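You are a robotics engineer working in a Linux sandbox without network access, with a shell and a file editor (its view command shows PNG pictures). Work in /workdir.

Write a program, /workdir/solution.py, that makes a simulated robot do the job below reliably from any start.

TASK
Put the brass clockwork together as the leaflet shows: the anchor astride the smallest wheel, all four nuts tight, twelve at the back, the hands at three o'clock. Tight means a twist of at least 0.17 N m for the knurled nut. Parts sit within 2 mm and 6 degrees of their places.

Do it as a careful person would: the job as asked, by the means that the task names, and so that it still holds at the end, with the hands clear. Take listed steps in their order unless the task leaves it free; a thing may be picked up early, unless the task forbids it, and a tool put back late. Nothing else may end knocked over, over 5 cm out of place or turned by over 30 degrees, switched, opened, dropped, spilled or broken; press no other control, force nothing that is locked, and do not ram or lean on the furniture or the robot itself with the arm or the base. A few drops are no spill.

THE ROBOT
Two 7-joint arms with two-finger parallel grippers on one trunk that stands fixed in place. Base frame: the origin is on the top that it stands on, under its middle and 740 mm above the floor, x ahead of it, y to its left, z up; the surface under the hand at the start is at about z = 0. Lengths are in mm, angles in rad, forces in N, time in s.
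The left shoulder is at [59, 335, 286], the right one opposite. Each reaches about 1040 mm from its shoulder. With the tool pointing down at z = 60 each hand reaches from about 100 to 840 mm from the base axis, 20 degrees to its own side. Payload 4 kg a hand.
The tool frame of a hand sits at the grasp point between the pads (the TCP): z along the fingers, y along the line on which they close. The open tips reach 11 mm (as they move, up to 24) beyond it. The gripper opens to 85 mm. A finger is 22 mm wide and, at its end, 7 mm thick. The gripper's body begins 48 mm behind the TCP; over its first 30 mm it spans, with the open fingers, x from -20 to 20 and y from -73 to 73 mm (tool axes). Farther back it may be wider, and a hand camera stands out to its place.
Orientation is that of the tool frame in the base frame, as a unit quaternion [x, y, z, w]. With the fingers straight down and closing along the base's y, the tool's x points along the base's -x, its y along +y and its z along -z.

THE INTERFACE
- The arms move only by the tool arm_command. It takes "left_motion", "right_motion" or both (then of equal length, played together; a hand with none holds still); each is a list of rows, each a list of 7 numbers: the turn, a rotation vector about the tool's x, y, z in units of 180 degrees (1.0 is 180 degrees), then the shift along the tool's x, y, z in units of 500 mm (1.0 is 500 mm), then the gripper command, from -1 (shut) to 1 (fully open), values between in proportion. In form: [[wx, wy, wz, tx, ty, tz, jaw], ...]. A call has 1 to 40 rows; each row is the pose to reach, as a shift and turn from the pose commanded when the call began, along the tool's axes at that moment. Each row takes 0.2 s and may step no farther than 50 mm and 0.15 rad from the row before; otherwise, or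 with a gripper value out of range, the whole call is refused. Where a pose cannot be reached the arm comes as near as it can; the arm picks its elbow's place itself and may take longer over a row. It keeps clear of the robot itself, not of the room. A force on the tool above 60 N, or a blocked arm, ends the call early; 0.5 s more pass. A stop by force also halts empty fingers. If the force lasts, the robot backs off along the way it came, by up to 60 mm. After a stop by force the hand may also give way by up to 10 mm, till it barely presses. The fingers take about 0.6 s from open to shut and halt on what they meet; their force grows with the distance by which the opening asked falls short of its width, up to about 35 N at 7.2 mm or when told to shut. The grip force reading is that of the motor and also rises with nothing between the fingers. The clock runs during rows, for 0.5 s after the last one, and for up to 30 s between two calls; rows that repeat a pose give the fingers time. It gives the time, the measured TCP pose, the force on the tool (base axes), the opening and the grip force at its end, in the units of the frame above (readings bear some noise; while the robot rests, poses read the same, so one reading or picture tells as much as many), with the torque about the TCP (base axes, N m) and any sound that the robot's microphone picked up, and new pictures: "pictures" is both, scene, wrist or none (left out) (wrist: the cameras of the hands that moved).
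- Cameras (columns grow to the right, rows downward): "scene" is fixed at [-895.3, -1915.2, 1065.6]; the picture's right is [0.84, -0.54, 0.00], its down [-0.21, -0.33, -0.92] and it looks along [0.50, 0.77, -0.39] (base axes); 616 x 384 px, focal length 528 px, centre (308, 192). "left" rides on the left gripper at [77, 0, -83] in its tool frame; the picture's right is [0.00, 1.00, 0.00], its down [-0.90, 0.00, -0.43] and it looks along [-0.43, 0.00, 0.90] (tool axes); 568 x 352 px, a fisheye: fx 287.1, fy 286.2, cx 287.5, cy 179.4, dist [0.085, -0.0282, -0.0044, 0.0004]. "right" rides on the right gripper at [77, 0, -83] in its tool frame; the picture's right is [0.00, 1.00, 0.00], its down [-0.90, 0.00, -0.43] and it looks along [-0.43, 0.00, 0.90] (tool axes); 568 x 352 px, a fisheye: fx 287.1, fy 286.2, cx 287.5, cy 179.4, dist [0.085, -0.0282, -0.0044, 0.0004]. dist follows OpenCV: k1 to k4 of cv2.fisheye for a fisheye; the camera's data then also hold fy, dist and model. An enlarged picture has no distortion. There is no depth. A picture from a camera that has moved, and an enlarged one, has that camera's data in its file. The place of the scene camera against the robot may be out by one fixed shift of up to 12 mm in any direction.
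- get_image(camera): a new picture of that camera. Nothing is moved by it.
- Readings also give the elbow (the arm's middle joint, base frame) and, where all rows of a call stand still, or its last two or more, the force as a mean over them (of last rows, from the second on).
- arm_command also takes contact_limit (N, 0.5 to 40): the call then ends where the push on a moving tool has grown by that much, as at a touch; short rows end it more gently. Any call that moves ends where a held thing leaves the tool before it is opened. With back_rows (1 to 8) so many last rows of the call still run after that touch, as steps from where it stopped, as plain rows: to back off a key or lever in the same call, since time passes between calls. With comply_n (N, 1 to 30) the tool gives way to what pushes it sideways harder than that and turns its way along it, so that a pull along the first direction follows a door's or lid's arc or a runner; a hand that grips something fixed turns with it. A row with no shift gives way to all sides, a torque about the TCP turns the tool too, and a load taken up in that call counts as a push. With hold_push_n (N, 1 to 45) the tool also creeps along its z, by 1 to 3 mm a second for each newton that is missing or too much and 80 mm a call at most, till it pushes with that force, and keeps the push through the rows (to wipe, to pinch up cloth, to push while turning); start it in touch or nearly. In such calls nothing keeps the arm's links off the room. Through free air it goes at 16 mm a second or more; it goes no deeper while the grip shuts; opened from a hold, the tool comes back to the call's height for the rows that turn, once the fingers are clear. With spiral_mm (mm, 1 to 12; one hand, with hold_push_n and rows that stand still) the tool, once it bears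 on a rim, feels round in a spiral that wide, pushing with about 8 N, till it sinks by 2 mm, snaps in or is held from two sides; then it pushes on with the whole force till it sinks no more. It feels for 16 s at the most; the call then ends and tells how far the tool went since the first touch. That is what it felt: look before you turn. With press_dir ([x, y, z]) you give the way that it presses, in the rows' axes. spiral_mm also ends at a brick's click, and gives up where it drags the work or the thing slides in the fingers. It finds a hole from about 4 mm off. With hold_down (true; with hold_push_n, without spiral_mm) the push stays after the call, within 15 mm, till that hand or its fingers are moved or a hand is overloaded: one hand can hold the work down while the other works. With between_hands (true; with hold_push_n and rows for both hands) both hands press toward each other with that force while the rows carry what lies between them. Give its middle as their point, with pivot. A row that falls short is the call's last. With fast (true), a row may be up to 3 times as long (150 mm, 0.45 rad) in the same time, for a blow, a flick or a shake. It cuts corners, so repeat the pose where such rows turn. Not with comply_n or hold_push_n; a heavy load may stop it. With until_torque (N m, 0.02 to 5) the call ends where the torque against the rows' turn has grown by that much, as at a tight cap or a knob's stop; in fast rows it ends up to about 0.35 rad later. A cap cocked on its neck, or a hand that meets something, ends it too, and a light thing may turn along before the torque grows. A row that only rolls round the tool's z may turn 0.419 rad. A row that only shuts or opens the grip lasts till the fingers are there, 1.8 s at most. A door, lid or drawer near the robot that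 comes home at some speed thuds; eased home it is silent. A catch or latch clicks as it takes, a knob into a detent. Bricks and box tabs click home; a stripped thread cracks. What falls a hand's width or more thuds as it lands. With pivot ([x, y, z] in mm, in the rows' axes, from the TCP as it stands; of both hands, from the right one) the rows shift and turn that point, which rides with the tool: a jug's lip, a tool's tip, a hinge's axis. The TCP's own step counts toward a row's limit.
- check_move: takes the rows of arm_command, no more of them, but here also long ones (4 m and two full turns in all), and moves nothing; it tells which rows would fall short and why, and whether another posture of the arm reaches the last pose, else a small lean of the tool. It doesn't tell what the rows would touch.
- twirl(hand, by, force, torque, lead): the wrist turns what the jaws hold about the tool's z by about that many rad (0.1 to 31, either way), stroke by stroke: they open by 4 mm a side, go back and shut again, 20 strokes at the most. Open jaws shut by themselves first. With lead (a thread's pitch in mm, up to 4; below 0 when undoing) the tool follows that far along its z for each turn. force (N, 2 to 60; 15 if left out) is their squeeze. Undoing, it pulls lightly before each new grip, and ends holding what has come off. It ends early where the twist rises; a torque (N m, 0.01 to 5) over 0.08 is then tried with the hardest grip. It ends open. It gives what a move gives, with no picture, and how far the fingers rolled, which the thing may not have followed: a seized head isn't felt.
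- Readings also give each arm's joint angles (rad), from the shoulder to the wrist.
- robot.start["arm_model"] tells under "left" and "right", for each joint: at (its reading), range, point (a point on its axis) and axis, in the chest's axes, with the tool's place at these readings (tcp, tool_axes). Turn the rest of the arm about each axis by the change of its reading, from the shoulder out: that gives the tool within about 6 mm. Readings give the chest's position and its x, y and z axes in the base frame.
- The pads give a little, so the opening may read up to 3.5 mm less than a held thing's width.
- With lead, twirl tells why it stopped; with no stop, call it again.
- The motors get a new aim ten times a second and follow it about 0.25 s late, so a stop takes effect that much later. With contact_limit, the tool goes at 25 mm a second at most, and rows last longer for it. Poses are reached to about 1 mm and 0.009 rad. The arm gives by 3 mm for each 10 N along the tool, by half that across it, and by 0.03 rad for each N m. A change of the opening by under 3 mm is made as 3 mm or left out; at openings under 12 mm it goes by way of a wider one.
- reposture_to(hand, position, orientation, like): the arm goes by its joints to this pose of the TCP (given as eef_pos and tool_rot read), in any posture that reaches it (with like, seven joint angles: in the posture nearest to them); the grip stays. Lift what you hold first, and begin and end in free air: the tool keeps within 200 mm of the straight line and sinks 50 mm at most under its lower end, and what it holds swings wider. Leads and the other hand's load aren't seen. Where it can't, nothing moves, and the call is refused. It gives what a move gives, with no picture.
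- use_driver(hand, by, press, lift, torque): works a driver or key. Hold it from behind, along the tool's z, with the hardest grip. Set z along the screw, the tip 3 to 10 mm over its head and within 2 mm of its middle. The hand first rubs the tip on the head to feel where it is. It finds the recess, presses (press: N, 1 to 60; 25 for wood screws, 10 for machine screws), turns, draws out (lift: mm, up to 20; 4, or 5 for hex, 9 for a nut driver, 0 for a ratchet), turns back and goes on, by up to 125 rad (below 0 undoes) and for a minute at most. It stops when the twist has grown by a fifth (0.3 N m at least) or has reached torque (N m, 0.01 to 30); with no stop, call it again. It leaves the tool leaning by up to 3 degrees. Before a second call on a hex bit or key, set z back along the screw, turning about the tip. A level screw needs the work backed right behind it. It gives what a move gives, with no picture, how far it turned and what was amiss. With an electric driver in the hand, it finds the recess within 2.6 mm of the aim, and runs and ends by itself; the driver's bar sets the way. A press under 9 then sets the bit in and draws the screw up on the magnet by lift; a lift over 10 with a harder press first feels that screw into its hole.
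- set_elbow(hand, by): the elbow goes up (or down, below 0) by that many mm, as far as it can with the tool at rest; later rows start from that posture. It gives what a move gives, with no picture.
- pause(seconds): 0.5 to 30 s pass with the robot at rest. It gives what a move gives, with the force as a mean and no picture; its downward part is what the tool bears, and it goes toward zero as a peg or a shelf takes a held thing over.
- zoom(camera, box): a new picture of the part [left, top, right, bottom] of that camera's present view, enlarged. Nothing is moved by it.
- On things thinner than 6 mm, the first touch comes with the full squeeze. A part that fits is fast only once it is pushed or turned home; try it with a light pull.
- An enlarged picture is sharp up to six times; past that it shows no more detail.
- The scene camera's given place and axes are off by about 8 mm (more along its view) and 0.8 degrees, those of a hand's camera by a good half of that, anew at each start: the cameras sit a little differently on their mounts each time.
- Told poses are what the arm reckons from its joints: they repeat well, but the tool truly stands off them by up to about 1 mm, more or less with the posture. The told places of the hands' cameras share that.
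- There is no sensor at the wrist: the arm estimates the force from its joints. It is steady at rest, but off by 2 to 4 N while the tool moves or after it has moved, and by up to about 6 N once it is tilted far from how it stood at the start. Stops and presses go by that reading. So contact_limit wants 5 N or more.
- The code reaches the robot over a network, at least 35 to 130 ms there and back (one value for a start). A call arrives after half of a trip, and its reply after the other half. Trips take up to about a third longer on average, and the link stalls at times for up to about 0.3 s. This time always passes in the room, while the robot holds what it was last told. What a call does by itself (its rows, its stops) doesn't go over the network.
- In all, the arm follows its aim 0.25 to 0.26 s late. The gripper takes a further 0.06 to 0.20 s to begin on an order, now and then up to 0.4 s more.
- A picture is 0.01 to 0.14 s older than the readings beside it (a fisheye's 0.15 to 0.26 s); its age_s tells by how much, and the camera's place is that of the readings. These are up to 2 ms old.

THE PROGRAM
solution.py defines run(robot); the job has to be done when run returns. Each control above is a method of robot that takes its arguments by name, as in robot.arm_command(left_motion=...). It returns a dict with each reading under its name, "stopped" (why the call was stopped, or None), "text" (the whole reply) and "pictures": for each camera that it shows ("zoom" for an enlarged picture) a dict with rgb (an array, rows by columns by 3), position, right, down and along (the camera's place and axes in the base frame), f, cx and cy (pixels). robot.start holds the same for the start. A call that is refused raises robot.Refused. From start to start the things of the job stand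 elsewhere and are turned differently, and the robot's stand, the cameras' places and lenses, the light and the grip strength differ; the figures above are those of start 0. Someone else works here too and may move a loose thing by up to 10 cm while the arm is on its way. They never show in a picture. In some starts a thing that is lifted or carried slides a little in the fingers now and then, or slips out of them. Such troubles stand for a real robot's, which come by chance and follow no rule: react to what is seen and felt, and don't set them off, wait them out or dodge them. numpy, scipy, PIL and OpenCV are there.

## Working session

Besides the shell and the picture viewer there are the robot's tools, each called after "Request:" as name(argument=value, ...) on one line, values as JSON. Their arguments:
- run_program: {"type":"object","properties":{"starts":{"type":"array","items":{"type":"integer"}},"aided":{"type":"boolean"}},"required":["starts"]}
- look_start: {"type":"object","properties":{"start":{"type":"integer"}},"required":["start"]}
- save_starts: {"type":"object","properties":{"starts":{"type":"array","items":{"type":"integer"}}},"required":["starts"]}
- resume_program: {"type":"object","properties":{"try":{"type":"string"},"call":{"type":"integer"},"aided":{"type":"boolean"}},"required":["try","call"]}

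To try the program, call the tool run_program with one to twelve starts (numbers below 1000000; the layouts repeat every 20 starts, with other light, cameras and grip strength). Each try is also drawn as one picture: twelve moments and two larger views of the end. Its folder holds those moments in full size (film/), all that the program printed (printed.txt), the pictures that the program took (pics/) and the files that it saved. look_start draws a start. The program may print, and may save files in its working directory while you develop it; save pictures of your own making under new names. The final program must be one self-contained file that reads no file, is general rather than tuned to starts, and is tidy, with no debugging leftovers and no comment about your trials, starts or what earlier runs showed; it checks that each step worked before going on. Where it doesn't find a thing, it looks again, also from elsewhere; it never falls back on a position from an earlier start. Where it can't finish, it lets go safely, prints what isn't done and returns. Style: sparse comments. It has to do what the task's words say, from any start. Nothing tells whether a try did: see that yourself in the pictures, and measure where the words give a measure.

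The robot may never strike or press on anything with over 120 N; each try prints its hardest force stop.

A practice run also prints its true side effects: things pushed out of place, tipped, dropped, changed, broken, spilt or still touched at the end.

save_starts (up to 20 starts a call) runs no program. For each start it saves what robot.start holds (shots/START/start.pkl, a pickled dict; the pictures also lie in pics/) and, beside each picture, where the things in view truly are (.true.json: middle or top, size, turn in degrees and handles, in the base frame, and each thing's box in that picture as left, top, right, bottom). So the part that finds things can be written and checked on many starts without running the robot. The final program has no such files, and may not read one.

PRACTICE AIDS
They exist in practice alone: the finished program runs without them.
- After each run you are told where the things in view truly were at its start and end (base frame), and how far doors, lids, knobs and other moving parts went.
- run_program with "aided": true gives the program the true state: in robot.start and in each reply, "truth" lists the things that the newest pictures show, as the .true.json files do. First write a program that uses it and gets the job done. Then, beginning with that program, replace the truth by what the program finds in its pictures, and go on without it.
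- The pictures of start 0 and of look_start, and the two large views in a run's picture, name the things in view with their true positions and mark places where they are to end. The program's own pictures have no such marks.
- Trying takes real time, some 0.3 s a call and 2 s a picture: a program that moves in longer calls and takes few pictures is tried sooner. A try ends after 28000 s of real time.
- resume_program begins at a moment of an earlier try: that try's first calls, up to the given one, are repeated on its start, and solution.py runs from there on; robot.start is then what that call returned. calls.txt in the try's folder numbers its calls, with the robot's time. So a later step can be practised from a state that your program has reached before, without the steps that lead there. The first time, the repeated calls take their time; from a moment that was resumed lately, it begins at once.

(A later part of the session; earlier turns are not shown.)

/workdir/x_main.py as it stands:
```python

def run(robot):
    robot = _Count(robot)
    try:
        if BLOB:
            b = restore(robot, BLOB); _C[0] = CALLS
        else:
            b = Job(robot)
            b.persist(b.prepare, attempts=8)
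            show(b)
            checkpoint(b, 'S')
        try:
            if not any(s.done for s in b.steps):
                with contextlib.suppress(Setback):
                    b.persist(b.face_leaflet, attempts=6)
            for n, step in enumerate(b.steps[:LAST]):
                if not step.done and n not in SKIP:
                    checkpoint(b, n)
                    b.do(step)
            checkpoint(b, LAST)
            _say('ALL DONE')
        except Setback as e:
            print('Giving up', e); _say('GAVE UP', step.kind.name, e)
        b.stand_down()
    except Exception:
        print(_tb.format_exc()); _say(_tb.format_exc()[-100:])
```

```bash
cd /workdir && wc -l src/*.py && cat build.sh mk.py mk_all && cat src/h_plan.py
```

```text
    96 src/a_base.py
   159 src/b_shapes.py
   152 src/c_parts.py
   221 src/d_vision.py
   163 src/e_search.py
   275 src/f_arm.py
   309 src/g_bench.py
   294 src/h_plan.py
   532 src/i_job.py
  2201 total
#!/bin/bash
# build.sh [tail files...]
cd /workdir; cat src/*.py "$@" > solution.py; python -c "import ast;ast.parse(open('solution.py').read())"
"""mk.py [last step] [run dir] [checkpoint]"""
import sys,subprocess,re,os
last=int(sys.argv[1]) if len(sys.argv)>1 else 99; blob=b''; calls=0
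if len(sys.argv)>3:
    blob=open(f'{sys.argv[2]}/ck_{sys.argv[3]}.pkl','rb').read()
    calls=int(re.findall(rf'checkpoint {sys.argv[3]} after call (\d+)',open(sys.argv[2]+'/log.txt').read())[-1]); print('resume at call',calls)
open('x_cfg.py','w').write(f'\nBLOB={blob!r}\nCALLS={calls}\nLAST={last}\nSKIP=()\n'+os.environ.get('X','')+'\n')
subprocess.run(['./build.sh','devtail.py','x_cfg.py','x_main.py'])
#!/bin/bash
# mock on all checkpoints in cks/, two at a time
ls -d ${@:-cks/*}| sed 's#$#/ck_S.pkl#' | xargs -P2 -n1 sh -c 'timeout 280 python mock.py $0 > /tmp/m_$(basename $(dirname $0)).txt 2>&1 || echo "## $0 TIMEOUT" > /tmp/m_$(basename $(dirname $0)).txt'
for d in $(ls -d ${@:-cks/*}); do grep -v ' turn: ' /tmp/m_$(basename $d).txt | cut -c1-130 | uniq | head -${N:-7}; done


# ---------------------------------------------------------------- choosing arms, grips and places

class Step:
    """A part and its seat on its host.

    turns: the yaws at which it may sit.
    guide: what it slides onto; entry: how far above the seat the fit begins.
    """

    def __init__(self, kind, host, seat, turns, guide, entry):
        self.kind, self.host, self.seat, self.turns = kind, host, np.array(seat, float), turns
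        self.guide, self.entry = Shape(guide), entry
        self.clear = self.guide.high[2] - seat[2]
        self.part, self.screwed, self.done = None, 0.0, False


def leaflet_steps():
    post = [prism for prism in PLATE.shape.prisms if prism[8] > 3]
    astride = heading(np.subtract(PINS[3], PINS[4]))
    return [*(Step(kind, BLOCK, (*at, DECK), ROUND, pin(at), PIN_TOP - DECK) for kind, at in zip(WHEELS, PINS)),
            Step(ANCHOR, BLOCK, (*PINS[4], DECK), [astride], pin(PINS[4]), PIN_TOP - DECK),
            *(Step(PILLAR, BLOCK, (*at, DECK), ROUND, stud(at), STUD_TOP - DECK) for at in STUDS),
            Step(PLATE, BLOCK, (0, 0, TOP - 2.5), SQUARE, sum(map(stud, STUDS), []), STUD_TOP - TOP + 2.5),
            *(Step(NUT, BLOCK, (*at, TOP), ROUND, stud(at), STUD_TOP - TOP) for at in STUDS),
            Step(DIAL, PLATE, (0, 0, 2.5), [0], post, 12.9),
            Step(HOUR, PLATE, (0, 0, 15.4), [-PI / 2], post, 10.9),
            Step(MINUTE, PLATE, (0, 0, 26.3), [0], post, 10.4)]


# The tool's pose in the part's frame as the fingers close (at) and once the part has settled in them (held).
Grip = collections.namedtuple('Grip', 'at held width cost family')
SLACK = 12
LIFTING_REACH = 560  # farther out, an arm can do little more with the block than slide it


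def pad_pose(hold, lean, beyond, higher):
    """The tool leaning about its closing line, a pad's corner beyond the part's axis; and the length of contact."""
    width, low, high = hold
    R, side = pose(turn=(0, lean, 0))[:3, :3] @ FLIP, -1 if lean < 0 else 1
    corner = np.array([side * (22 * max(0, np.cos(lean)) - beyond), 0, low + higher - min(1.2, 4 * abs(lean))])
    T = pose(corner - R @ (11 * side, 0, fingertip(width)), R)
    axis = carry(inv(T), np.outer(np.arange(low, high, 0.25), UP))
    return T, 0.25 * ((np.abs(axis[:, 0]) < 11) & (axis[:, 2] < fingertip(width))).sum()


def rests(kind, held, width):
    """Costs and poses, the best first, in which a held part can be put down; a squat one that is tipped falls onto its foot."""
    found = []
    tips = (PI / 2,) if kind in (ANCHOR, PILLAR) else (0.9, 1.1, 1.3)
    for tilt in (0, *np.outer(tips, (1, -1)).ravel()):
        T = pose(turn=tilt * held[:3, 1])
        T = shifted(T, -carry(T, kind.shape.middle) * (1, 1, 0) - lowest([(kind.shape, T)]) * UP)
        drop = max(0, 1.2 - lowest([(gripper(width), T @ held)]))
        if drop < 3.5:
            found.append((5 * min(abs(tilt), 1.3) + 1.5 * (1 + (T @ held)[2, 2]) + drop, shifted(T, drop * UP)))
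    return sorted(found, key=lambda rest: rest[0])


@functools.lru_cache(None)
def grips(kind, last):
    """Ways to take a part; the last grip, which seats it, stands nearly upright on it."""
    sides = [(np.eye(4), kind.hold)] + ([(kind.flip, kind.under)] if kind.under and not last else [])
    ways = [(0, 11, 0)] + [(lean, 14, 0) for lean in (0.15, -0.15, 0.3, -0.3)]
    if not last:
        ways += itertools.product(np.outer(np.arange(0.45, 2, 0.15), (1, -1)).ravel(), (4.5, 7.5, 11, 15), (0, 7, 12))
    skews = (0, 0.17, -0.17, 0.35, -0.35, 0.52) if kind.faces == 6 and not last else (0,)
    found = []
    for family, ((frame, hold), way) in enumerate(itertools.product(sides, ways)):
        T, contact = pad_pose(hold, *way)
        label = np.eye(4) if kind.reversible else frame
        onward = [(0, None)] if last else rests(kind, label @ T, hold[0])
        if contact < 5.5 or not onward:
            continue
        for roll in np.arange(kind.faces) * 2 * PI / kind.faces:
            if roll == 0 or kind.period > PI / 3:
                opened, shut = (clearance([(gripper(hold[0] + more), frame @ yawed(roll) @ T)], [(kind.shape, np.eye(4))], 2)
                                for more in (SLACK, 1.4))
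            if min(opened, shut) > 0.2:
                cost = (5 if last else 1) * abs(way[0]) + 1.5 * ramp(contact, 13, 5) + ramp(opened, 2, 0.2) + onward[0][0]
                found += [Grip(frame @ yawed(roll + skew) @ T, label @ yawed(roll) @ T, hold[0], cost + 2 * abs(skew), family)
                          for skew in skews]
    return found


@functools.lru_cache(None)
def meeting_poses(sign):
    """Poses between the arms for a hand that leans towards the other one."""
    return np.array([pose(at, pointing_down(yaw, -sign * lean * flat(side)))
                     for at in itertools.product((270, 400, 530), (-130, 0, 130), (130, 190))
                     for yaw, lean, side in itertools.product(ROUND, (0.4, 0.8, 1.2), (-0.6, 0, 0.6))])


class Planner(Bench):
    def seats(self, step):
        return self.one(step.host).T @ np.array([yawed(turn, step.seat) for turn in step.turns])

    def cheapest(self, offers, price, tries=1500):
        """The cheapest of (bound, ...) offers by a price that is never below the bound, and that price."""
        offers = [(offer[0], offer[0] + self.shake * self.random.random(), offer[1:])
                  for offer in offers if np.isfinite(offer[0])]
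        best, choice = np.inf, None
        for bound, shaken, offer in sorted(offers, key=lambda offer: offer[1])[:tries]:
            if shaken >= 0.8 * best:
                break
            cost = price(*offer) + shaken - bound
            if cost < best:
                best, choice = cost, offer
        return best, choice

    def effort(self, arm, T, width, without, floor=0.8, margin=1.5):
        """How awkward it is to come to T with the fingers round this width, and to leave; infinite if it cannot be."""
        if lowest([(gripper(width), T)]) < floor:
            return np.inf
        line = [T @ pose((0, 0, -back)) for back in (0, 18, 45)] + [shifted(T, 25 * UP), shifted(T, 65 * UP)]
        cost = arm.strain(line).max() + 2 * sum(norm(gap(T, P) * GRAIN) < 100 for P in arm.mishaps)
        if not np.isfinite(cost):
            return np.inf
        hands = [(gripper(width + SLACK), P) for P in line[:3 if T[2, 2] < -0.99 else 5]]
        near = clearance(hands, self.bodies(*without), 10)
        if near < margin:
            return np.inf
        tall = min(clearance(hands, self.tall(arm), 35), clearance(arm.limbs(T), self.fixed(arm), 25) + 10)
        return np.inf if tall < 16 else cost + 2 * ramp(near, 10, 1.5) + 2 * ramp(tall, 35, 16)

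    def taking(self, arm, thing, grip, margin=1.5):
        without = [thing, self.one(REST)] if thing.kind is PLATE else [thing]
        return self.effort(arm, thing.T @ grip.at, grip.width, without, min(lowest([thing.body]), 3) + margin - 1.2, margin)

    def best_goal(self, arm, thing, held, width, goals, costs=0.0):
        """The cost and the goal of the handiest way to put a held thing down; costs are those of the goals."""
        costs = costs + np.zeros(len(goals))
        bounds = costs + arm.strain(goals @ held)
        cost, choice = self.cheapest(((bounds[k], k) for k in np.argsort(bounds)[:60]),
                                     lambda k: costs[k] + self.effort(arm, goals[k] @ held, width, [thing]))
        return cost, None if choice is None else goals[choice[0]]

    def finishes(self, thing, step):
        """Each arm and grip that can seat the part, after the cost of doing so."""
        seats, costs, found = self.seats(step), {}, []
        for arm, (n, grip) in itertools.product(self.arms, enumerate(grips(step.kind, True))):
            key = arm, grip.family if len(seats) > 1 else n
            if key not in costs:
                costs[key] = self.best_goal(arm, thing, grip.held, grip.width, seats)[0]
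            if np.isfinite(costs[key]):
                found.append((costs[key] + grip.cost, arm, grip))
        return sorted(found, key=lambda finish: finish[0])

    def free_places(self, thing, step):
        """Upright poses on bare places of the table, and what it costs to bring the part there and on to its seat."""
        radius, seat = thing.kind.radius, self.seats(step)[0, :3, 3]
        spots = np.array([(x, y, 0.0) for x in range(100, 800, 35) for y in range(-700, 701, 35)
                          if self.on_table((x, y)) > radius + 60])
        room = np.min([shape.distance(carry(inv(T), spots + z * UP)) for z in (5, 35)
                       for shape, T in self.bodies(thing) + self.fixed()], axis=0) - radius
        spots, room = spots[room > 20], room[room > 20]
        costs = (norm(spots - thing.middle, axis=1) + 0.5 * norm(spots - seat, axis=1)) / 400 + 2 * ramp(room, 90, 20)
        places = np.array([yawed(turn, spot) for spot in spots for turn in ROUND]).reshape(-1, 4, 4)
        onward = np.full(len(places), 8.0)
        families = {}
        for cost, arm, grip in self.finishes(thing, step):
            if families.setdefault(arm, grip.family) == grip.family or len(step.turns) == 1:
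                onward = np.minimum(onward, cost + arm.strain(places @ grip.at))
        return places, np.repeat(costs, len(ROUND)) + onward

    def best_rest(self, arm, thing, held, width, places, costs):
        """The cost and the goal of the handiest way to put a held part on one of the places."""
        for extra, rest in rests(thing.kind, held, width)[:3]:
            if tilt_of(rest) < 0.1 or arm.load or tilt_of(thing.T) > 0.15:
                cost, goal = self.best_goal(arm, thing, held, width, places @ rest, costs + extra)
                if goal is not None:
                    return cost, goal
        return np.inf, None

    def best_meeting(self, arm, thing, held, width, step):
        """The cost of handing a held part over in the air; the part's pose then and the other arm's grip."""
        other, offers = self.other(arm), []
        poses = meeting_poses(arm.sign) @ inv(held)
        giving = arm.strain(poses @ held) + poses[:, 2, 3] / 100
        poses, giving = poses[np.isfinite(giving)], giving[np.isfinite(giving)]
        for grip in grips(thing.kind, True):
            way = [(gripper(grip.width + SLACK), grip.at @ pose((0, 0, -back))) for back in (0, 25, 50)]
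            if grip.family == 0 and clearance([(gripper(width + SLACK), held)], way, 10) > 8:
                onward = min(4, self.best_goal(other, thing, grip.held, grip.width, self.seats(step))[0])
                costs = giving + other.strain(poses @ grip.at) + onward
                offers += [(costs[k], poses[k], grip, onward + poses[k, 2, 3] / 100) for k in np.argsort(costs)[:40]]

        def price(T, grip, cost):
            before = T @ grip.at @ pose((0, 0, -45))
            if clearance(arm.limbs(T @ held), other.limbs(before), 60) < 50 or self.room(other, before) < 15:
                return np.inf
            return cost + self.effort(arm, T @ held, width, [thing]) + self.effort(other, T @ grip.at, grip.width, [thing])

        cost, choice = self.cheapest(offers, price)
        return cost, choice and choice[:2]

    def best_relay(self, arm, thing, held, width, step, places):
        """The cost of getting a held part on towards its seat, and whether that is by the other hand."""
        cost, goal = self.best_rest(arm, thing, held, width, *places)
        if goal is not None and tilt_of(goal) < 0.1:
            return cost, False
        return min((cost + 8, False), (self.best_meeting(arm, thing, held, width, step)[0], True))

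    def plan_direct(self, thing, step):
        offers = [(cost + arm.strain(thing.T @ grip.at), arm, grip, cost) for cost, arm, grip in self.finishes(thing, step)]
        return self.cheapest(offers, lambda arm, grip, cost: cost + self.taking(arm, thing, grip))

    def plan_relay(self, thing, step):
        """An arm and a grip that put a part on a handier spot, and upright if that can be done in one go."""
        table, places, onward = grips(thing.kind, False), self.free_places(thing, step), {}
        least, floor = places[1].min(initial=np.inf), min(lowest([thing.body]), 3)

        def price(arm, grip):
            key = arm, grip.family
            cost = self.taking(arm, thing, grip) if np.isfinite(onward.get(key, 0)) else np.inf
            if np.isfinite(cost) and key not in onward:
                onward[key] = max(0, self.best_relay(arm, thing, grip.held, grip.width, step, places)[0] - least)
            return cost + grip.cost + onward.get(key, 0)

        poses = thing.T @ np.array([grip.at for grip in table])
        offers = [(strain + grip.cost, arm, grip) for arm in self.arms for strain, grip, T in zip(arm.strain(poses), table, poses)
                  if np.isfinite(strain) and lowest([(gripper(grip.width), T)]) > floor]
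        cost, choice = self.cheapest(offers, price)
        return cost + least, choice

    def plan(self, thing, step):
        """The arm, its grip, and whether that grip is the last."""
        if not self.finishes(thing, step):
            raise Setback(f'the seat of the {thing.kind.name} is out of reach')
        cost, direct = self.plan_direct(thing, step)
        relay_cost, relay = self.plan_relay(thing, step) if cost > 6 else (np.inf, None)
        print(f'plan {thing.kind.name}: direct {cost:.1f} relay {relay_cost:.1f}')  # dev
        if not (direct or relay):
            raise Setback(f'no grip on the {thing.kind.name}')
        return (*direct[:2], True) if cost <= relay_cost else (*relay, False)

    def plan_twirl(self, at, width):
        """An arm and the poses of the clockwise half turn, well within its wrist's range, through which it twirls at a point."""
        offers = []
        for arm, middle in itertools.product(self.arms, (0, 0.5, -0.5)):
            stroke = [pose(at, pointing_down(heading(at - arm.base) + middle + roll)) for roll in np.linspace(PI / 2, -PI / 2, 7)]
            room = clearance([(gripper(width), T) for T in stroke], self.tall(arm), 35)
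            cost = 3 * arm.strain(stroke).max() + 20 * ramp(room, 30, -10) + norm(arm.tool[:3, 3] - at) / 600
            offers.append((cost + 4 * self.shake * self.random.random(), arm, stroke))
        cost, arm, stroke = min(offers, key=lambda offer: offer[0])
        if not np.isfinite(cost):
            raise Setback('the nut is out of reach')
        return arm, stroke

    def spinning_room(self, T):
        """What is left between the tall things and a hand that spins over any stud of a block at T."""
        points = carry(T, [(*at, z) for at in STUDS for z in (190, 240)])
        return min(shape.distance(carry(inv(P), points)).min() for arm in self.arms for shape, P in self.tall(arm)) - SPIN

    def turning_ways(self, block, turn):
        """Costs, lifts and free ways for the block: out to where there is room, round, and back to near its place."""
        scene, shifts = self.bodies(block) + self.fixed(), [(0, 0), *itertools.product((15, 30, 43, 60, 75, 105), ROUND[::2])]
        for lift, share, (out, angle) in itertools.product((8, 22, 66), (1, 0.5), shifts):
            way = [nudged(block.T, np.r_[s * out * flat(angle), 0, 0, 0]) for s in (0, 0.3, 0.6)]
            way += [nudged(block.T, np.r_[out * flat(angle), 0, 0, s * share * turn]) for s in np.linspace(0, 1, 15)]
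            room = clearance([(BLOCK.shape, shifted(T, (lift + z) * UP)) for T in way[1:] for z in (-4, 8)], scene, 12)
            if room < 3 or self.on_table(way[-1][:3, 3]) < 110 or (lift > 8 and out > 75):
                continue
            for stay in {0, min(out, 43), out}:
                back = [shifted(way[-1], s * (stay - out) * flat(angle)) for s in (0.3, 0.6, 1)]
                left = clearance([(BLOCK.shape, T) for T in back], scene)
                if left > 4:
                    cost = lift / 6 + out / 50 + 6 * (1 - share) + 4 * ramp(room, 12, 3) + 2 * ramp(left, 30, 4)
                    cost += 20 * ramp(self.spinning_room(back[-1] @ yawed((1 - share) * turn)), 8, -22)
                    yield cost + 4 * ramp(norm((back[-1][:3, 3] - self.home)[:2]), 45, 50), lift, np.array(way + back)

    def plan_turn(self, block, turn):
        """An arm, its grip across two pins, the block's way round and its lift."""
        pairs, offers = [], []
        for k, roll in itertools.product((0, 2, 3, 4), (PI / 2, -PI / 2)):
            across = np.r_[PINS[k], 0]
            width = norm(across) + 5.2
            T = pose(across / 2 + (DECK + 9 + fingertip(width)) * UP, pointing_down(heading(across) + roll))
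            if clearance([(gripper(width + SLACK), T)], [(BLOCK.shape, np.eye(4))], 5) > 3:
                pairs.append(Grip(T, T, width, (62 - width) / 8, k))
        for cost, lift, way in self.turning_ways(block, turn):
            tops = carry(way[-1], [(*at, TOP) for at in STUDS + PINS])
            reach = np.min([arm.strain([pose(top, pointing_down(heading(top - arm.base))) for top in tops])
                            for arm in self.arms], axis=0)
            for arm, grip in itertools.product(self.arms, pairs):
                if lift == 8 or norm(way[:, :3, 3] - arm.base, axis=1).max() < LIFTING_REACH:
                    total = cost + 2 * min(reach.max(), 5) + grip.cost
                    offers.append((total + arm.strain(way @ grip.at).max(), arm, grip, way, lift, total))
        choice = self.cheapest(offers, lambda arm, grip, way, lift, total: total + max(
            self.effort(arm, T @ grip.at, grip.width, [block]) for T in way[::4]))[1]
        if choice is None:
            raise Setback('there is no room to turn the block')
        return choice[:4]
```

```bash
cd /workdir && cat src/i_job.py
```

```text
# ---------------------------------------------------------------- the job

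THREAD, PITCH, TIGHT = 6.4, 1.0, 0.3
TIME_LIMIT = 7000


class Job(Planner):
    def __init__(self, robot):
        super().__init__(robot)
        self.steps = leaflet_steps()

    # Looking at parts

    def look_at(self, arm, thing):
        return arm.look(thing.middle, max(45, 1.15 * thing.kind.shape.radius + 8))

    def refine(self, arm, thing, views, T, spread, reach):
        """A fit of the part from the pose T, searching its edges within reach mm."""
        pixels = reach * views[-1].f / norm(views[-1].eye - thing.middle)
        found = fit(views, thing.kind.shape, T, spread, self.backdrop(arm, thing),
                    np.r_[np.geomspace(max(3, pixels), 2.5, 5 if pixels > 6 else 3), 2.5])
        if not thing.kind.period:
            found.T = nudged(T, np.r_[gap(T, found.T)[:3], swing(T[:3, 2], found.T[:3, 2])])
        return found

    def fit_resting(self, arm, thing, views, T, reach):
        """Fits a part in the views, level if it may be, and then sideways in the last one alone."""
        found = self.refine(arm, thing, views, T, (4, 4, 4, 0.08, 0.08, 0.1), reach)
        if abs(found.T[2, 2]) > 0.988:
            level = self.refine(arm, thing, views, levelled(found.T), (4, 4, 2, 1e-4, 1e-4, 0.1), 1)
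            found = level if level.share > found.share - 0.05 else found
        return self.refine(arm, thing, views[-1:], found.T, (0.5, 0.5, 0.05, 1e-4, 1e-4, 0.005), 1) if views[1:] else found

    def examine(self, arm, thing, views, reach=3.0, either_way=True):
        """Refines the pose of a resting part; tells whether it is there."""
        kind = thing.kind
        found = self.fit_resting(arm, thing, views, thing.T, reach)
        if found.share < 0.7 and either_way and kind.under and not kind.reversible:
            T = flipped(kind, found.T, views[-1].eye, self.ground(thing.middle))
            over = self.fit_resting(arm, thing, views, T, reach)
            print(f'flip test {found.share:.2f} {over.share:.2f}')  # dev
            found = over if over.share > found.share + 0.1 else found
        presence = views[-1].presence(kind.shape, found.T, self.backdrop(arm, thing))
        print(f'{kind.name}: share {found.share:.2f} presence {presence or -1:.2f} tilt {tilt_of(found.T):.3f} moved', gap(thing.T, found.T) * (1, 1, 1, 1e3, 1e3, 1e3))  # dev
        if found.share < 0.45 or (presence is not None and presence < 0.25):
            return False
        thing.T, thing.score = found.T, max(thing.score, found.share + 0.1)
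        if kind is DIAL:
            self.find_twelve(thing, views)
        return True

    def find_twelve(self, dial, views):
        """Turns the dial's frame so that its y points to the red mark."""
        patch = np.dstack([*np.mgrid[-3:4, 49:58], np.full((7, 9), 3)]).reshape(-1, 3)
        red = np.zeros(4)
        for view, k in itertools.product(views, range(4)):
            uv = view.project(carry(dial.T @ yawed(SQUARE[k]), patch))
            red[k] += (view.sample(view.paints[..., RED], uv[None]) * view.shows(uv)).mean()
        if red.max() > max(0.12, 3 * np.sort(red)[2]):
            dial.T, dial.oriented = dial.T @ yawed(SQUARE[red.argmax()]), True

    def locate(self, kind):
        """A loose part of this kind, looked for until it is found."""
        for again, scale in enumerate((0.8, 0.62, 1)):
            loose = [thing for thing in self.all_of(kind) if not thing.seated]
            if any(thing.score >= SURE for thing in loose) or (loose and (again or self.shake < 1.5)):
                return min(loose, key=lambda thing: norm(thing.middle - self.one(BLOCK).middle) + 1000 * (thing.score < SURE)
                           + 300 * self.shake * self.random.random())
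            self.survey([kind], scale)
        raise Setback(f'the {kind.name} is nowhere in sight')

    def lose(self, thing, why):
        if thing in self.things:
            self.things.remove(thing)
        self.search_near(thing.middle * (1, 1, 0), [thing.kind])
        raise Setback(f'the {thing.kind.name} {why}')

    def take_stock(self, arm, thing):
        """Looks at a part with all that lies round it, then at the part alone; gives that view."""
        self.discover(arm, arm.look(thing.middle, 130))
        if thing in self.things:
            view = self.look_at(arm, thing)
            if self.examine(arm, thing, [view], 5):
                return view
        self.lose(thing, 'is not where it was')

    def gauge(self, arm):
        """Measures how the part sits in the fingers, also after it has slid or swung there; tells whether it could."""
        thing = arm.load
        views = [self.look_at(arm, thing)]
        best = self.refine(arm, thing, views, thing.T, (1, 1, 0.3, 5e-4, 5e-4, 0.03), 1.5)
        plain, about = best.share, pose((0, 0, fingertip(arm.opening) - 6))
        for pitch, slide in itertools.product((0, 0.1, -0.1, 0.25, -0.25, 0.45, -0.45, 0.7, -0.7, 1, -1), (0, 3, 7)):
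            T = arm.tool @ about @ pose((0, 0, slide), (0, pitch, 0)) @ inv(about) @ arm.load_in_tool
            found = self.refine(arm, thing, views, T, (2, 2, 2, 0.05, 0.05, 0.05), 3)
            if found.share > max(best.share + 0.2 * abs(pitch), plain + 0.05):
                best = found
            if best.share > (0.62 if abs(pitch) < 0.3 else 0.5):
                break
        print(f'{thing.kind.name} in hand: share {plain:.2f} {best.share:.2f} moved', gap(arm.load_in_tool, inv(arm.tool) @ best.T) * (1, 1, 1, 1e3, 1e3, 1e3))  # dev
        if best.share > 0.35:
            thing.T, arm.load_in_tool = best.T, inv(arm.tool) @ best.T
        return best.share > 0.35

    def sight_work(self, arm, view):
        """Measures the block from close by."""
        block = self.one(BLOCK)
        found = self.fit_work(arm, view, block.T, 5)
        print(f'block: share {found.share:.2f} moved', gap(block.T, found.T) * (1, 1, 1, 1e3, 1e3, 1e3))  # dev
        if found.share < 0.45:
            self.track_block()
            raise Setback('the block was not where it had been')
        self.shift_work(found.T @ inv(block.T))

    def sight_seat(self, arm, step):
        """Measures the host and then the guide itself; gives the shift of the guide on the host."""
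        host = self.one(step.host)
        top = carry(host.T, step.seat + step.clear * UP)
        self.sight_work(arm, arm.look(top, 150 if step.kind is PLATE else 60))
        if step.kind is PLATE:
            return np.eye(4)
        play, reaches = (1.2, (20, 12, 8, 5, 3, 2)) if step.kind is NUT else (0.4, (5, 3, 2))
        found = fit([arm.look(top - 10 * UP, 25)], step.guide, host.T, (play, play, 0.2, 1e-4, 1e-4, 0.002),
                    self.backdrop(arm), reaches)
        print(f'guide: share {found.share:.2f} moved', gap(host.T, found.T) * (1, 1, 1, 1e3, 1e3, 1e3))  # dev
        return found.T @ inv(host.T) if found.share > 0.4 else np.eye(4)

    # Taking and putting down

    def stand_off(self, arm, T, offsets):
        """Goes to the first free one of these offsets from T, given along the tool's axes."""
        for offset in offsets:
            P = T @ pose(offset)
            if arm.reaches(P) and self.room(arm, P) > 4 and lowest(arm.hand(P)) > 15:
                return self.travel(arm, P)
        raise Setback('there is no room to look')

    def approach(self, thing, step):
        """Brings a hand before a part, measuring it from two places; gives the plan that holds in the end."""
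        far = [(x, y, -z) for z in (90, 140, 60) for x, y in ((-55, 35), (-55, -35), (0, 55), (0, -55), (40, 0), (0, 0))]
        near = [(0, 0, -z) for z in (32, 45, 60, 80)]
        plan, views = self.plan(thing, step), []
        for _ in range(6):
            arm, grip, last = plan
            T = thing.T @ grip.at
            arm.set_fingers(grip.width + SLACK)
            self.stand_off(arm, T, near if views else far)
            if not views:
                views = [self.take_stock(arm, thing)]
            else:
                views = [views[0], self.look_at(arm, thing)]
                if not self.examine(arm, thing, views):
                    self.lose(thing, 'is not where it was')
            good = norm(gap(T, thing.T @ grip.at)[3:]) < 0.2 and np.isfinite(self.taking(arm, thing, grip, 0))
            if good and last:
                good = thing.oriented and np.isfinite(self.best_goal(arm, thing, grip.held, grip.width, self.seats(step))[0])
            if good and views[1:]:
                return plan
            if not good:
                plan = self.plan(thing, step)
                views = views if plan[0] is arm else []
        raise Setback(f'the {thing.kind.name} gives no steady grip')

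    def close_on(self, arm, thing, grip, back):
        """Comes from this far back along the fingers and shuts them; tells whether they hold the thing."""
        T = thing.T @ grip.at
        grazing = tilt_of(thing.T) > 0.1 and lowest([(gripper(grip.width), T)]) < min(lowest([thing.body]), DECK) + 2.5
        T = shifted(T, 4 * grazing * UP)
        before = T @ pose((0, 0, -back))
        arm.move(before)
        if not arm.send(straight(before, T, 4) + [T] * 2, contact_limit=8) or norm(gap(arm.tool, T)[:3]) < 2.5:
            arm.settle(T, 0.9)
            if grazing:
                T = shifted(T, self.lower(arm, T, -np.arange(1, 10, 0.8), 5) * UP)
            arm.set_fingers(0)
            print('gripped', arm.opening, arm.reading('finger_force'), arm.reading('wrist_force'), gap(arm.tool, T))  # dev
            if grip.width - 6 < arm.opening < grip.width + 2.5:
                miss = (gap(arm.tool, T)[:3] @ T[:3, :3]) * (1, 0, 1)
                on_corners = thing.kind.faces == 6 and arm.opening > grip.width - 0.6
                arm.load, arm.load_width = thing, grip.width
                arm.load_in_tool = pose(miss) @ inv(grip.at if on_corners else grip.held)
                return True
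            arm.set_fingers(grip.width + SLACK)
        print('missed', gap(arm.tool, T))  # dev
        arm.mishaps.append(T)
        arm.move(before)
        return False

    def fetch(self, step):
        """Ends with a part for this step held upright and gives the arm."""
        for _ in range(5):
            thing = self.locate(step.kind)
            if thing.score < SURE or self.shake > 0.5:
                self.take_stock(self.visit(thing.middle, 240), thing)
            arm, grip, last = self.approach(thing, step)
            print(f'grip: {arm.side} last {last} lean {tilt_of(grip.held @ pose(turn=FLIP)):.2f} tool {tilt_of(thing.T @ grip.at @ pose(turn=FLIP)):.2f}')  # dev
            if not self.close_on(arm, thing, grip, max(20, thing.kind.hold[2] - thing.kind.hold[1] + 5)):
                self.withdraw(arm)
                self.lose(thing, 'is not where the fingers went')
            self.withdraw(arm, 30)
            if last:
                return arm
            if self.best_relay(arm, thing, inv(arm.load_in_tool), grip.width, step, self.free_places(thing, step))[1]:
                return self.hand_over(arm, step)
            self.set_aside(arm, step)
        raise Setback(f'the {step.kind.name} does not come to hand')

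    def sight_load(self, taker, giver):
        """Measures the part in one hand with the camera of the other; tells whether it could."""
        thing = giver.load
        views, hops = [self.look_at(taker, thing)], [(0, 0, 0), *3 * flat(SQUARE)]
        found = max((self.refine(taker, thing, views, thing.T @ yawed(spin, hop), (2, 2, 2, 0.03, 0.03, 0.03), 3)
                     for spin, hop in itertools.product((0, 0.26, -0.26, 0.52, -0.52), hops)), key=lambda found: found.share)
        print(f'{thing.kind.name} in the other hand: share {found.share:.2f} moved', gap(np.eye(4), inv(thing.T) @ found.T))  # dev
        if found.share > 0.6:
            thing.T, giver.load_in_tool = found.T, inv(giver.tool) @ found.T
        return found.share > 0.6

    def hand_over(self, giver, step):
        """Passes the held part to the other hand in the air and gives that arm."""
        thing, taker = giver.load, self.other(giver)
        for _ in range(4):
            held = inv(giver.load_in_tool)
            meeting = self.best_meeting(giver, thing, held, giver.load_width, step)[1]
            if not meeting:
                break
            T, grip = meeting
            self.travel(giver, T @ held)
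            if self.gauge(giver) and norm(gap(held, inv(giver.load_in_tool))[3:]) > 0.2:
                continue
            taker.set_fingers(grip.width + SLACK)
            self.travel(taker, thing.T @ grip.at @ pose((0, 0, -45)), False)
            if not self.sight_load(taker, giver):
                break
            if norm(gap(T, thing.T)[3:]) < 0.25 and self.close_on(taker, thing, grip, 25):
                giver.load = None
                giver.set_fingers(giver.load_width + SLACK)
                giver.move(giver.tool @ pose((0, 0, -45)))
                return taker
        raise Setback(f'the {thing.kind.name} cannot be handed over')

    def lower(self, arm, goal, marks, force=6):
        """Goes down onto a goal by the heights above it; gives the height at which it touched or ended."""
        stop = arm.send([shifted(goal, z * UP) for z in marks], contact_limit=force)
        print('lowered', bool(stop), gap(goal, arm.tool), arm.reading('wrist_force'))  # dev
        return arm.tool[2, 3] - goal[2, 3]

    def feel(self, arm, goal):
        """Feels round for the hole from where the part bears; gives the height that is left."""
        arm.send([arm.tool] * 3, hold_push_n=8, spiral_mm=3, press_dir=(-arm.tool[2, :3]).tolist())
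        print('felt', gap(goal, arm.tool), arm.reading('wrist_force'), [l for l in arm.readings['text'].split('\n') if not l.startswith(('left', 'right', 'chest', 'time', 'head'))])  # dev
        return arm.tool[2, 3] - goal[2, 3]

    def let_go(self, arm, thing):
        arm.load = None
        arm.set_fingers(arm.load_width + 9)
        back = arm.tool @ pose((0, 0, -15 if arm.tool[2, 2] < -0.9 else -35))
        arm.follow([arm.tool, back, shifted(back, (thing.kind.hold[2] - thing.kind.hold[1] + 7) * UP)])

    def set_aside(self, arm, step):
        """Puts the held part on a free spot, upright if the grip allows."""
        thing = arm.load
        for _ in range(3):
            held = inv(arm.load_in_tool)
            goal = self.best_rest(arm, thing, held, arm.load_width, *self.free_places(thing, step))[1]
            if goal is None:
                break
            self.travel(arm, shifted(goal @ held, 55 * UP))
            margin = 8 if self.gauge(arm) else 25
            if norm(gap(held, inv(arm.load_in_tool))[3:]) > 0.15:
                continue
            T = goal @ inv(arm.load_in_tool)
            T = shifted(T, max(0, 1 - lowest(arm.hand(T)[:1])) * UP)
            arm.move(shifted(T, margin * UP))
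            self.lower(arm, T, np.r_[np.arange(margin - 1, 4, -2), np.arange(4, -4, -0.8)])
            self.let_go(arm, thing)
            if tilt_of(goal) > 0.1 or margin > 8:
                self.things.remove(thing)
                self.search_near(thing.middle * (1, 1, 0), [thing.kind])
            return
        raise Setback(f'there is no spot for the {thing.kind.name}')

    # The steps

    def insert(self, arm, step):
        """Brings the held part down onto its seat, or a nut onto its thread."""
        thing, seats = arm.load, self.seats(step)
        back = 0 if thing.kind is PLATE else thing.kind.radius + 12
        rise = max(step.clear, STUD_TOP + 4 - seats[0, 2, 3]) + 10
        for _ in range(2):
            held = inv(arm.load_in_tool)
            turning = np.array([0.15 * norm(gap(arm.tool, seat @ held)[3:]) for seat in seats])
            seat = self.best_goal(arm, thing, held, arm.load_width, seats, turning)[1] if held[2, 2] < -0.9 else None
            if seat is None:
                break
            self.stand_off(arm, seat @ held, [(-back, 0, -rise), (0, back, -rise), (0, -back, -rise),
                                              (-back, 0, -rise - 20), (0, 0, -rise - 30)])
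            if not self.gauge(arm):
                raise Setback(f'the {thing.kind.name} does not sit in the fingers as it should')
            if norm(gap(held, inv(arm.load_in_tool))[3:]) < 0.08:
                on_host = inv(self.one(step.host).T) @ seat
                seat = self.sight_seat(arm, step) @ self.one(step.host).T @ on_host
                return self.slide_home(arm, step, seat, rise)
        self.set_aside(arm, step)
        raise Setback(f'the {thing.kind.name} needs another grip')

    def slide_home(self, arm, step, seat, rise):
        T = seat @ inv(arm.load_in_tool)
        arm.follow([arm.tool, shifted(T, rise * UP), shifted(T, (step.clear + 3) * UP)])
        arm.settle(shifted(T, (step.clear + 3) * UP), 0.5)
        marks = np.r_[np.arange(step.clear + 2, step.entry + 2, -4), np.arange(step.entry + 2, step.entry - 4, -1),
                      np.arange(step.entry - 4, 3, -4), np.arange(3, -4, -0.8)]
        home = THREAD + 2.7 if step.kind is NUT else 3.5
        with contextlib.suppress(Slip):
            height = self.lower(arm, T, marks)
            if height > max(home, step.entry - 5):
                height = self.feel(arm, T)
            if home < height < step.entry - 3:
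                T = pose(np.r_[arm.tool[:2, 3], T[2, 3]], T[:3, :3])
                height = self.lower(arm, T, marks[marks < height], 12)
            if height > home + 0.7:
                raise Setback(f'the {step.kind.name} does not go home')

    def sits_right(self, arm, thing, step):
        """Looks at a part on its seat, from a second place if need be; tells whether it sits as it should."""
        proud = max(0, THREAD - step.screwed * PITCH / 2 / PI) * (step.kind is NUT)
        left_at, middle = levelled(thing.T), thing.middle
        for again in (False, True):
            arm = self.visit(middle, 190) if again else arm
            if again and step.kind is not PLATE:
                self.sight_work(arm, arm.look(middle, 110))
            seat = shifted(min(self.seats(step), key=lambda seat: norm(gap(seat, left_at)[3:])), proud * UP)
            thing.T = pose(seat[:3, 3], left_at[:3, :3])
            there = self.examine(arm, thing, [self.look_at(arm, thing)], either_way=False)
            miss = gap(seat, thing.T)
            print('confirm', miss)  # dev
            if (there and norm(miss[:2]) < 3 and abs(miss[2]) < 4 and tilt_of(thing.T) < 0.1
                    and (len(step.turns) > 4 or abs(miss[5]) < 0.075)):
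                thing.T = pose(np.r_[thing.T[:2, 3], seat[2, 3]], levelled(thing.T)[:3, :3])
                return True
        if not there:
            self.lose(thing, 'is not on its seat')
        return False

    def assemble(self, step):
        arm = next((arm for arm in self.arms if arm.load), None) or self.fetch(step)
        thing = arm.load
        self.insert(arm, step)
        self.let_go(arm, thing)
        if not self.sits_right(arm, thing, step):
            raise Setback(f'the {thing.kind.name} sits amiss')
        if thing.kind is PLATE:
            thing.T = squared(thing.T, self.one(BLOCK).T)
        thing.seated, step.part = True, thing

    def review(self, step):
        """Makes sure that a part still sits right, and seats it anew if not."""
        if step.part:
            thing, arm = step.part, self.visit(step.part.middle, 190)
            thing.seated, step.part = False, None
            if self.sits_right(arm, thing, step):
                thing.seated, step.part = True, thing
                return
        self.assemble(step)

    def tighten(self, step):
        """Runs a nut that sits on its thread down and twists it tight."""
        nut, grip = step.part, grips(NUT, True)[0]
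        arm, stroke = self.plan_twirl(carry(nut.T, grip.held[:3, 3]), grip.width + 9)
        arm.set_fingers(grip.width + 9)
        self.stand_off(arm, stroke[0], [(0, 0, -z) for z in (38, 50, 65)])
        self.make_way(arm, stroke)
        if not self.examine(arm, nut, [self.look_at(arm, nut)]):
            self.track_block()
            raise Setback('the nut is not where it was')
        seat = self.seats(step)[0]
        full = 2 * PI * THREAD / PITCH
        for _ in range(8):
            left = max(0, full - step.screwed)
            nut.T = pose(np.r_[nut.T[:2, 3], seat[2, 3] + left * PITCH / 2 / PI], seat[:3, :3])
            T = pose(carry(nut.T, grip.held[:3, 3]) + 2 * UP, stroke[0][:3, :3])
            arm.move(T)
            reply = arm.call('twirl', hand=arm.side, by=float(min(16, left + 6)), force=15, lead=PITCH,
                             torque=float(np.interp(step.screwed, (full, full + 12), (TIGHT, 0.7 * TIGHT))))
            print('twirl', reply['fingers rolled'], reply['stopped'], gap(T, arm.tool), arm.reading('joint angles'), [l for l in arm.readings['text'].split('\n') if not l.startswith(('left', 'right', 'chest', 'time', 'head'))])  # dev
            arm.width = arm.opening
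            rolled = reply['fingers rolled']
            step.screwed += rolled
            if 'torque asked for' in (reply['stopped'] or '') and step.screwed > (0.85 if rolled > 1.5 else 0.6) * full:
                nut.T = pose(np.r_[nut.T[:2, 3], seat[2, 3]], seat[:3, :3])
                return self.withdraw(arm, 30)
        raise Setback('the nut does not get tight')

    def sight_block(self, arm):
        """Measures the bare block; tells whether it stands level."""
        block = self.one(BLOCK)
        found = self.fit_block(arm, arm.look(block.middle, 135))
        print(f'block: share {found.share:.2f} moved', gap(block.T, found.T) * (1, 1, 1, 1e3, 1e3, 1e3))  # dev
        if found.share < 0.55:
            self.track_block()
            raise Setback('the block was not where it had been')
        block.T = yawed(heading(found.T[:3, 0]), np.r_[found.T[:2, 3], np.clip(found.T[2, 3], -3, 3)])
        return tilt_of(found.T) < 0.02

    def face_leaflet(self):
        """Turns the bare block until its twelve o'clock side is at the back, where the leaflet stands."""
        block = self.one(BLOCK)

        def turn():
            return wrap(heading(self.wall[0][1][:3, 0]) - heading(block.T[:3, 1])) if self.wall else 0

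        for tries in range(4):
            if abs(turn()) < 0.25 and self.spinning_room(block.T) > 0 and not (tries or self.shake):
                return
            arm = self.visit(block.middle, 320)
            level = self.sight_block(arm)
            self.discover(arm, arm.look(block.middle, 230))
            if abs(turn()) < 0.25 and level and (self.spinning_room(block.T) > 0 or tries == 3):
                return
            self.turn_block(block, *self.plan_turn(block, turn()))
        raise Setback('the block does not come round')

    def turn_block(self, block, arm, grip, way, lift):
        print(f'turn: {arm.side} pins {grip.family} lift {lift}', gap(way[0], way[3])[:2], gap(way[0], way[-1]))  # dev
        arm.set_fingers(grip.width + SLACK)
        self.stand_off(arm, way[0] @ grip.at, [(0, 0, -z) for z in (75, 95)])
        self.make_way(arm, list(way @ grip.at))
        self.sight_block(arm)
        if norm(gap(way[0], block.T) * GRAIN) > 12 or not self.close_on(arm, block, grip, 45):
            raise Setback('the block is not where it was')
        line = pose(gap(way[0] @ grip.at, arm.tool)[:3] + lift * UP) @ way @ grip.at
        try:
            arm.move(line[0])
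            arm.follow([arm.tool, *line[1:]])
        finally:
            arm.load = None
            if not arm.empty:
                self.lower(arm, arm.tool, -np.arange(1, lift + 25, 1.5), 11)
            block.T = yawed(heading(block.T[:3, 0]), np.r_[block.T[:2, 3], way[0, 2, 3]])
            arm.set_fingers(grip.width + SLACK)
            self.withdraw(arm, 60)

    # Keeping on

    def prepare(self):
        if self.one(BLOCK):
            self.track_block()
        else:
            self.get_bearings()
        for arm in self.arms:
            if not arm.calibrated:
                self.calibrate(arm)
        self.survey(KINDS)
        self.home = self.one(BLOCK).middle

    def recover(self, step, attempt):
        """Gets back to a state from which the step can be begun again."""
        for arm in self.arms:
            thing = arm.load
            if thing and arm.empty:
                arm.load = None
                self.things.remove(thing)
                self.withdraw(arm)
                self.search_near(thing.middle * (1, 1, 0), [thing.kind])
            else:
                self.withdraw(arm)
                if thing and attempt % 3 == 0:
                    self.set_aside(arm, step)

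    def persist(self, action, *step, attempts=15):
        """Tries an action until it works, with more variety from try to try."""
        for attempt in range(attempts):
            if self.readings['time'] > TIME_LIMIT:
                raise Setback('time is up')
            self.shake = min(attempt, 5) / 2
            try:
                if attempt:
                    self.recover(next(iter(step), None), attempt)
                return action(*step)
            except (Setback, np.linalg.LinAlgError) as setback:
                print(f'Setback: {setback}')
        raise Setback('too many setbacks')

    def get_ready(self):
        self.persist(self.prepare, attempts=8)
        with contextlib.suppress(Setback):
            self.persist(self.face_leaflet, attempts=6)

    def fasten(self, step):
        if not step.screwed:
            self.review(step)
        self.tighten(step)

    def do(self, step):
        """Does a step; the anchor is looked at once more before the plate covers it."""
        if step.kind is PLATE:
            self.persist(self.review, next(earlier for earlier in self.steps if earlier.kind is ANCHOR))
        self.persist(self.fasten if step.kind is NUT else self.assemble, step)
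        step.done = True

    def stand_down(self):
        """Puts down what is still held and takes both hands clear of the work."""
        step = next((step for step in self.steps if not step.done), None)
        for arm in self.arms:
            with contextlib.suppress(Setback):
                self.withdraw(arm)
                if arm.load:
                    self.set_aside(arm, step)
            with contextlib.suppress(Setback):
                if arm.load and not arm.empty:
                    self.lower(arm, arm.tool, -np.arange(2, lowest(arm.hand()) + 4, 2))
                    self.let_go(arm, arm.load)
            arm.load = None
            with contextlib.suppress(Setback):
                self.withdraw(arm, 60)
                if lowest(arm.hand()) < 200:
                    self.travel(arm, next(self.perches(arm), arm.tool))


def run(robot):
    job = Job(robot)
    try:
        job.get_ready()
        for step in job.steps:
            job.do(step)
    except Setback as setback:
        print(f'Giving up: {setback}')
    job.stand_down()
    undone = [step.kind.name for step in job.steps if not step.done]
    print('Not done: ' + ', '.join(undone) if undone else 'The clockwork is together.')
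```

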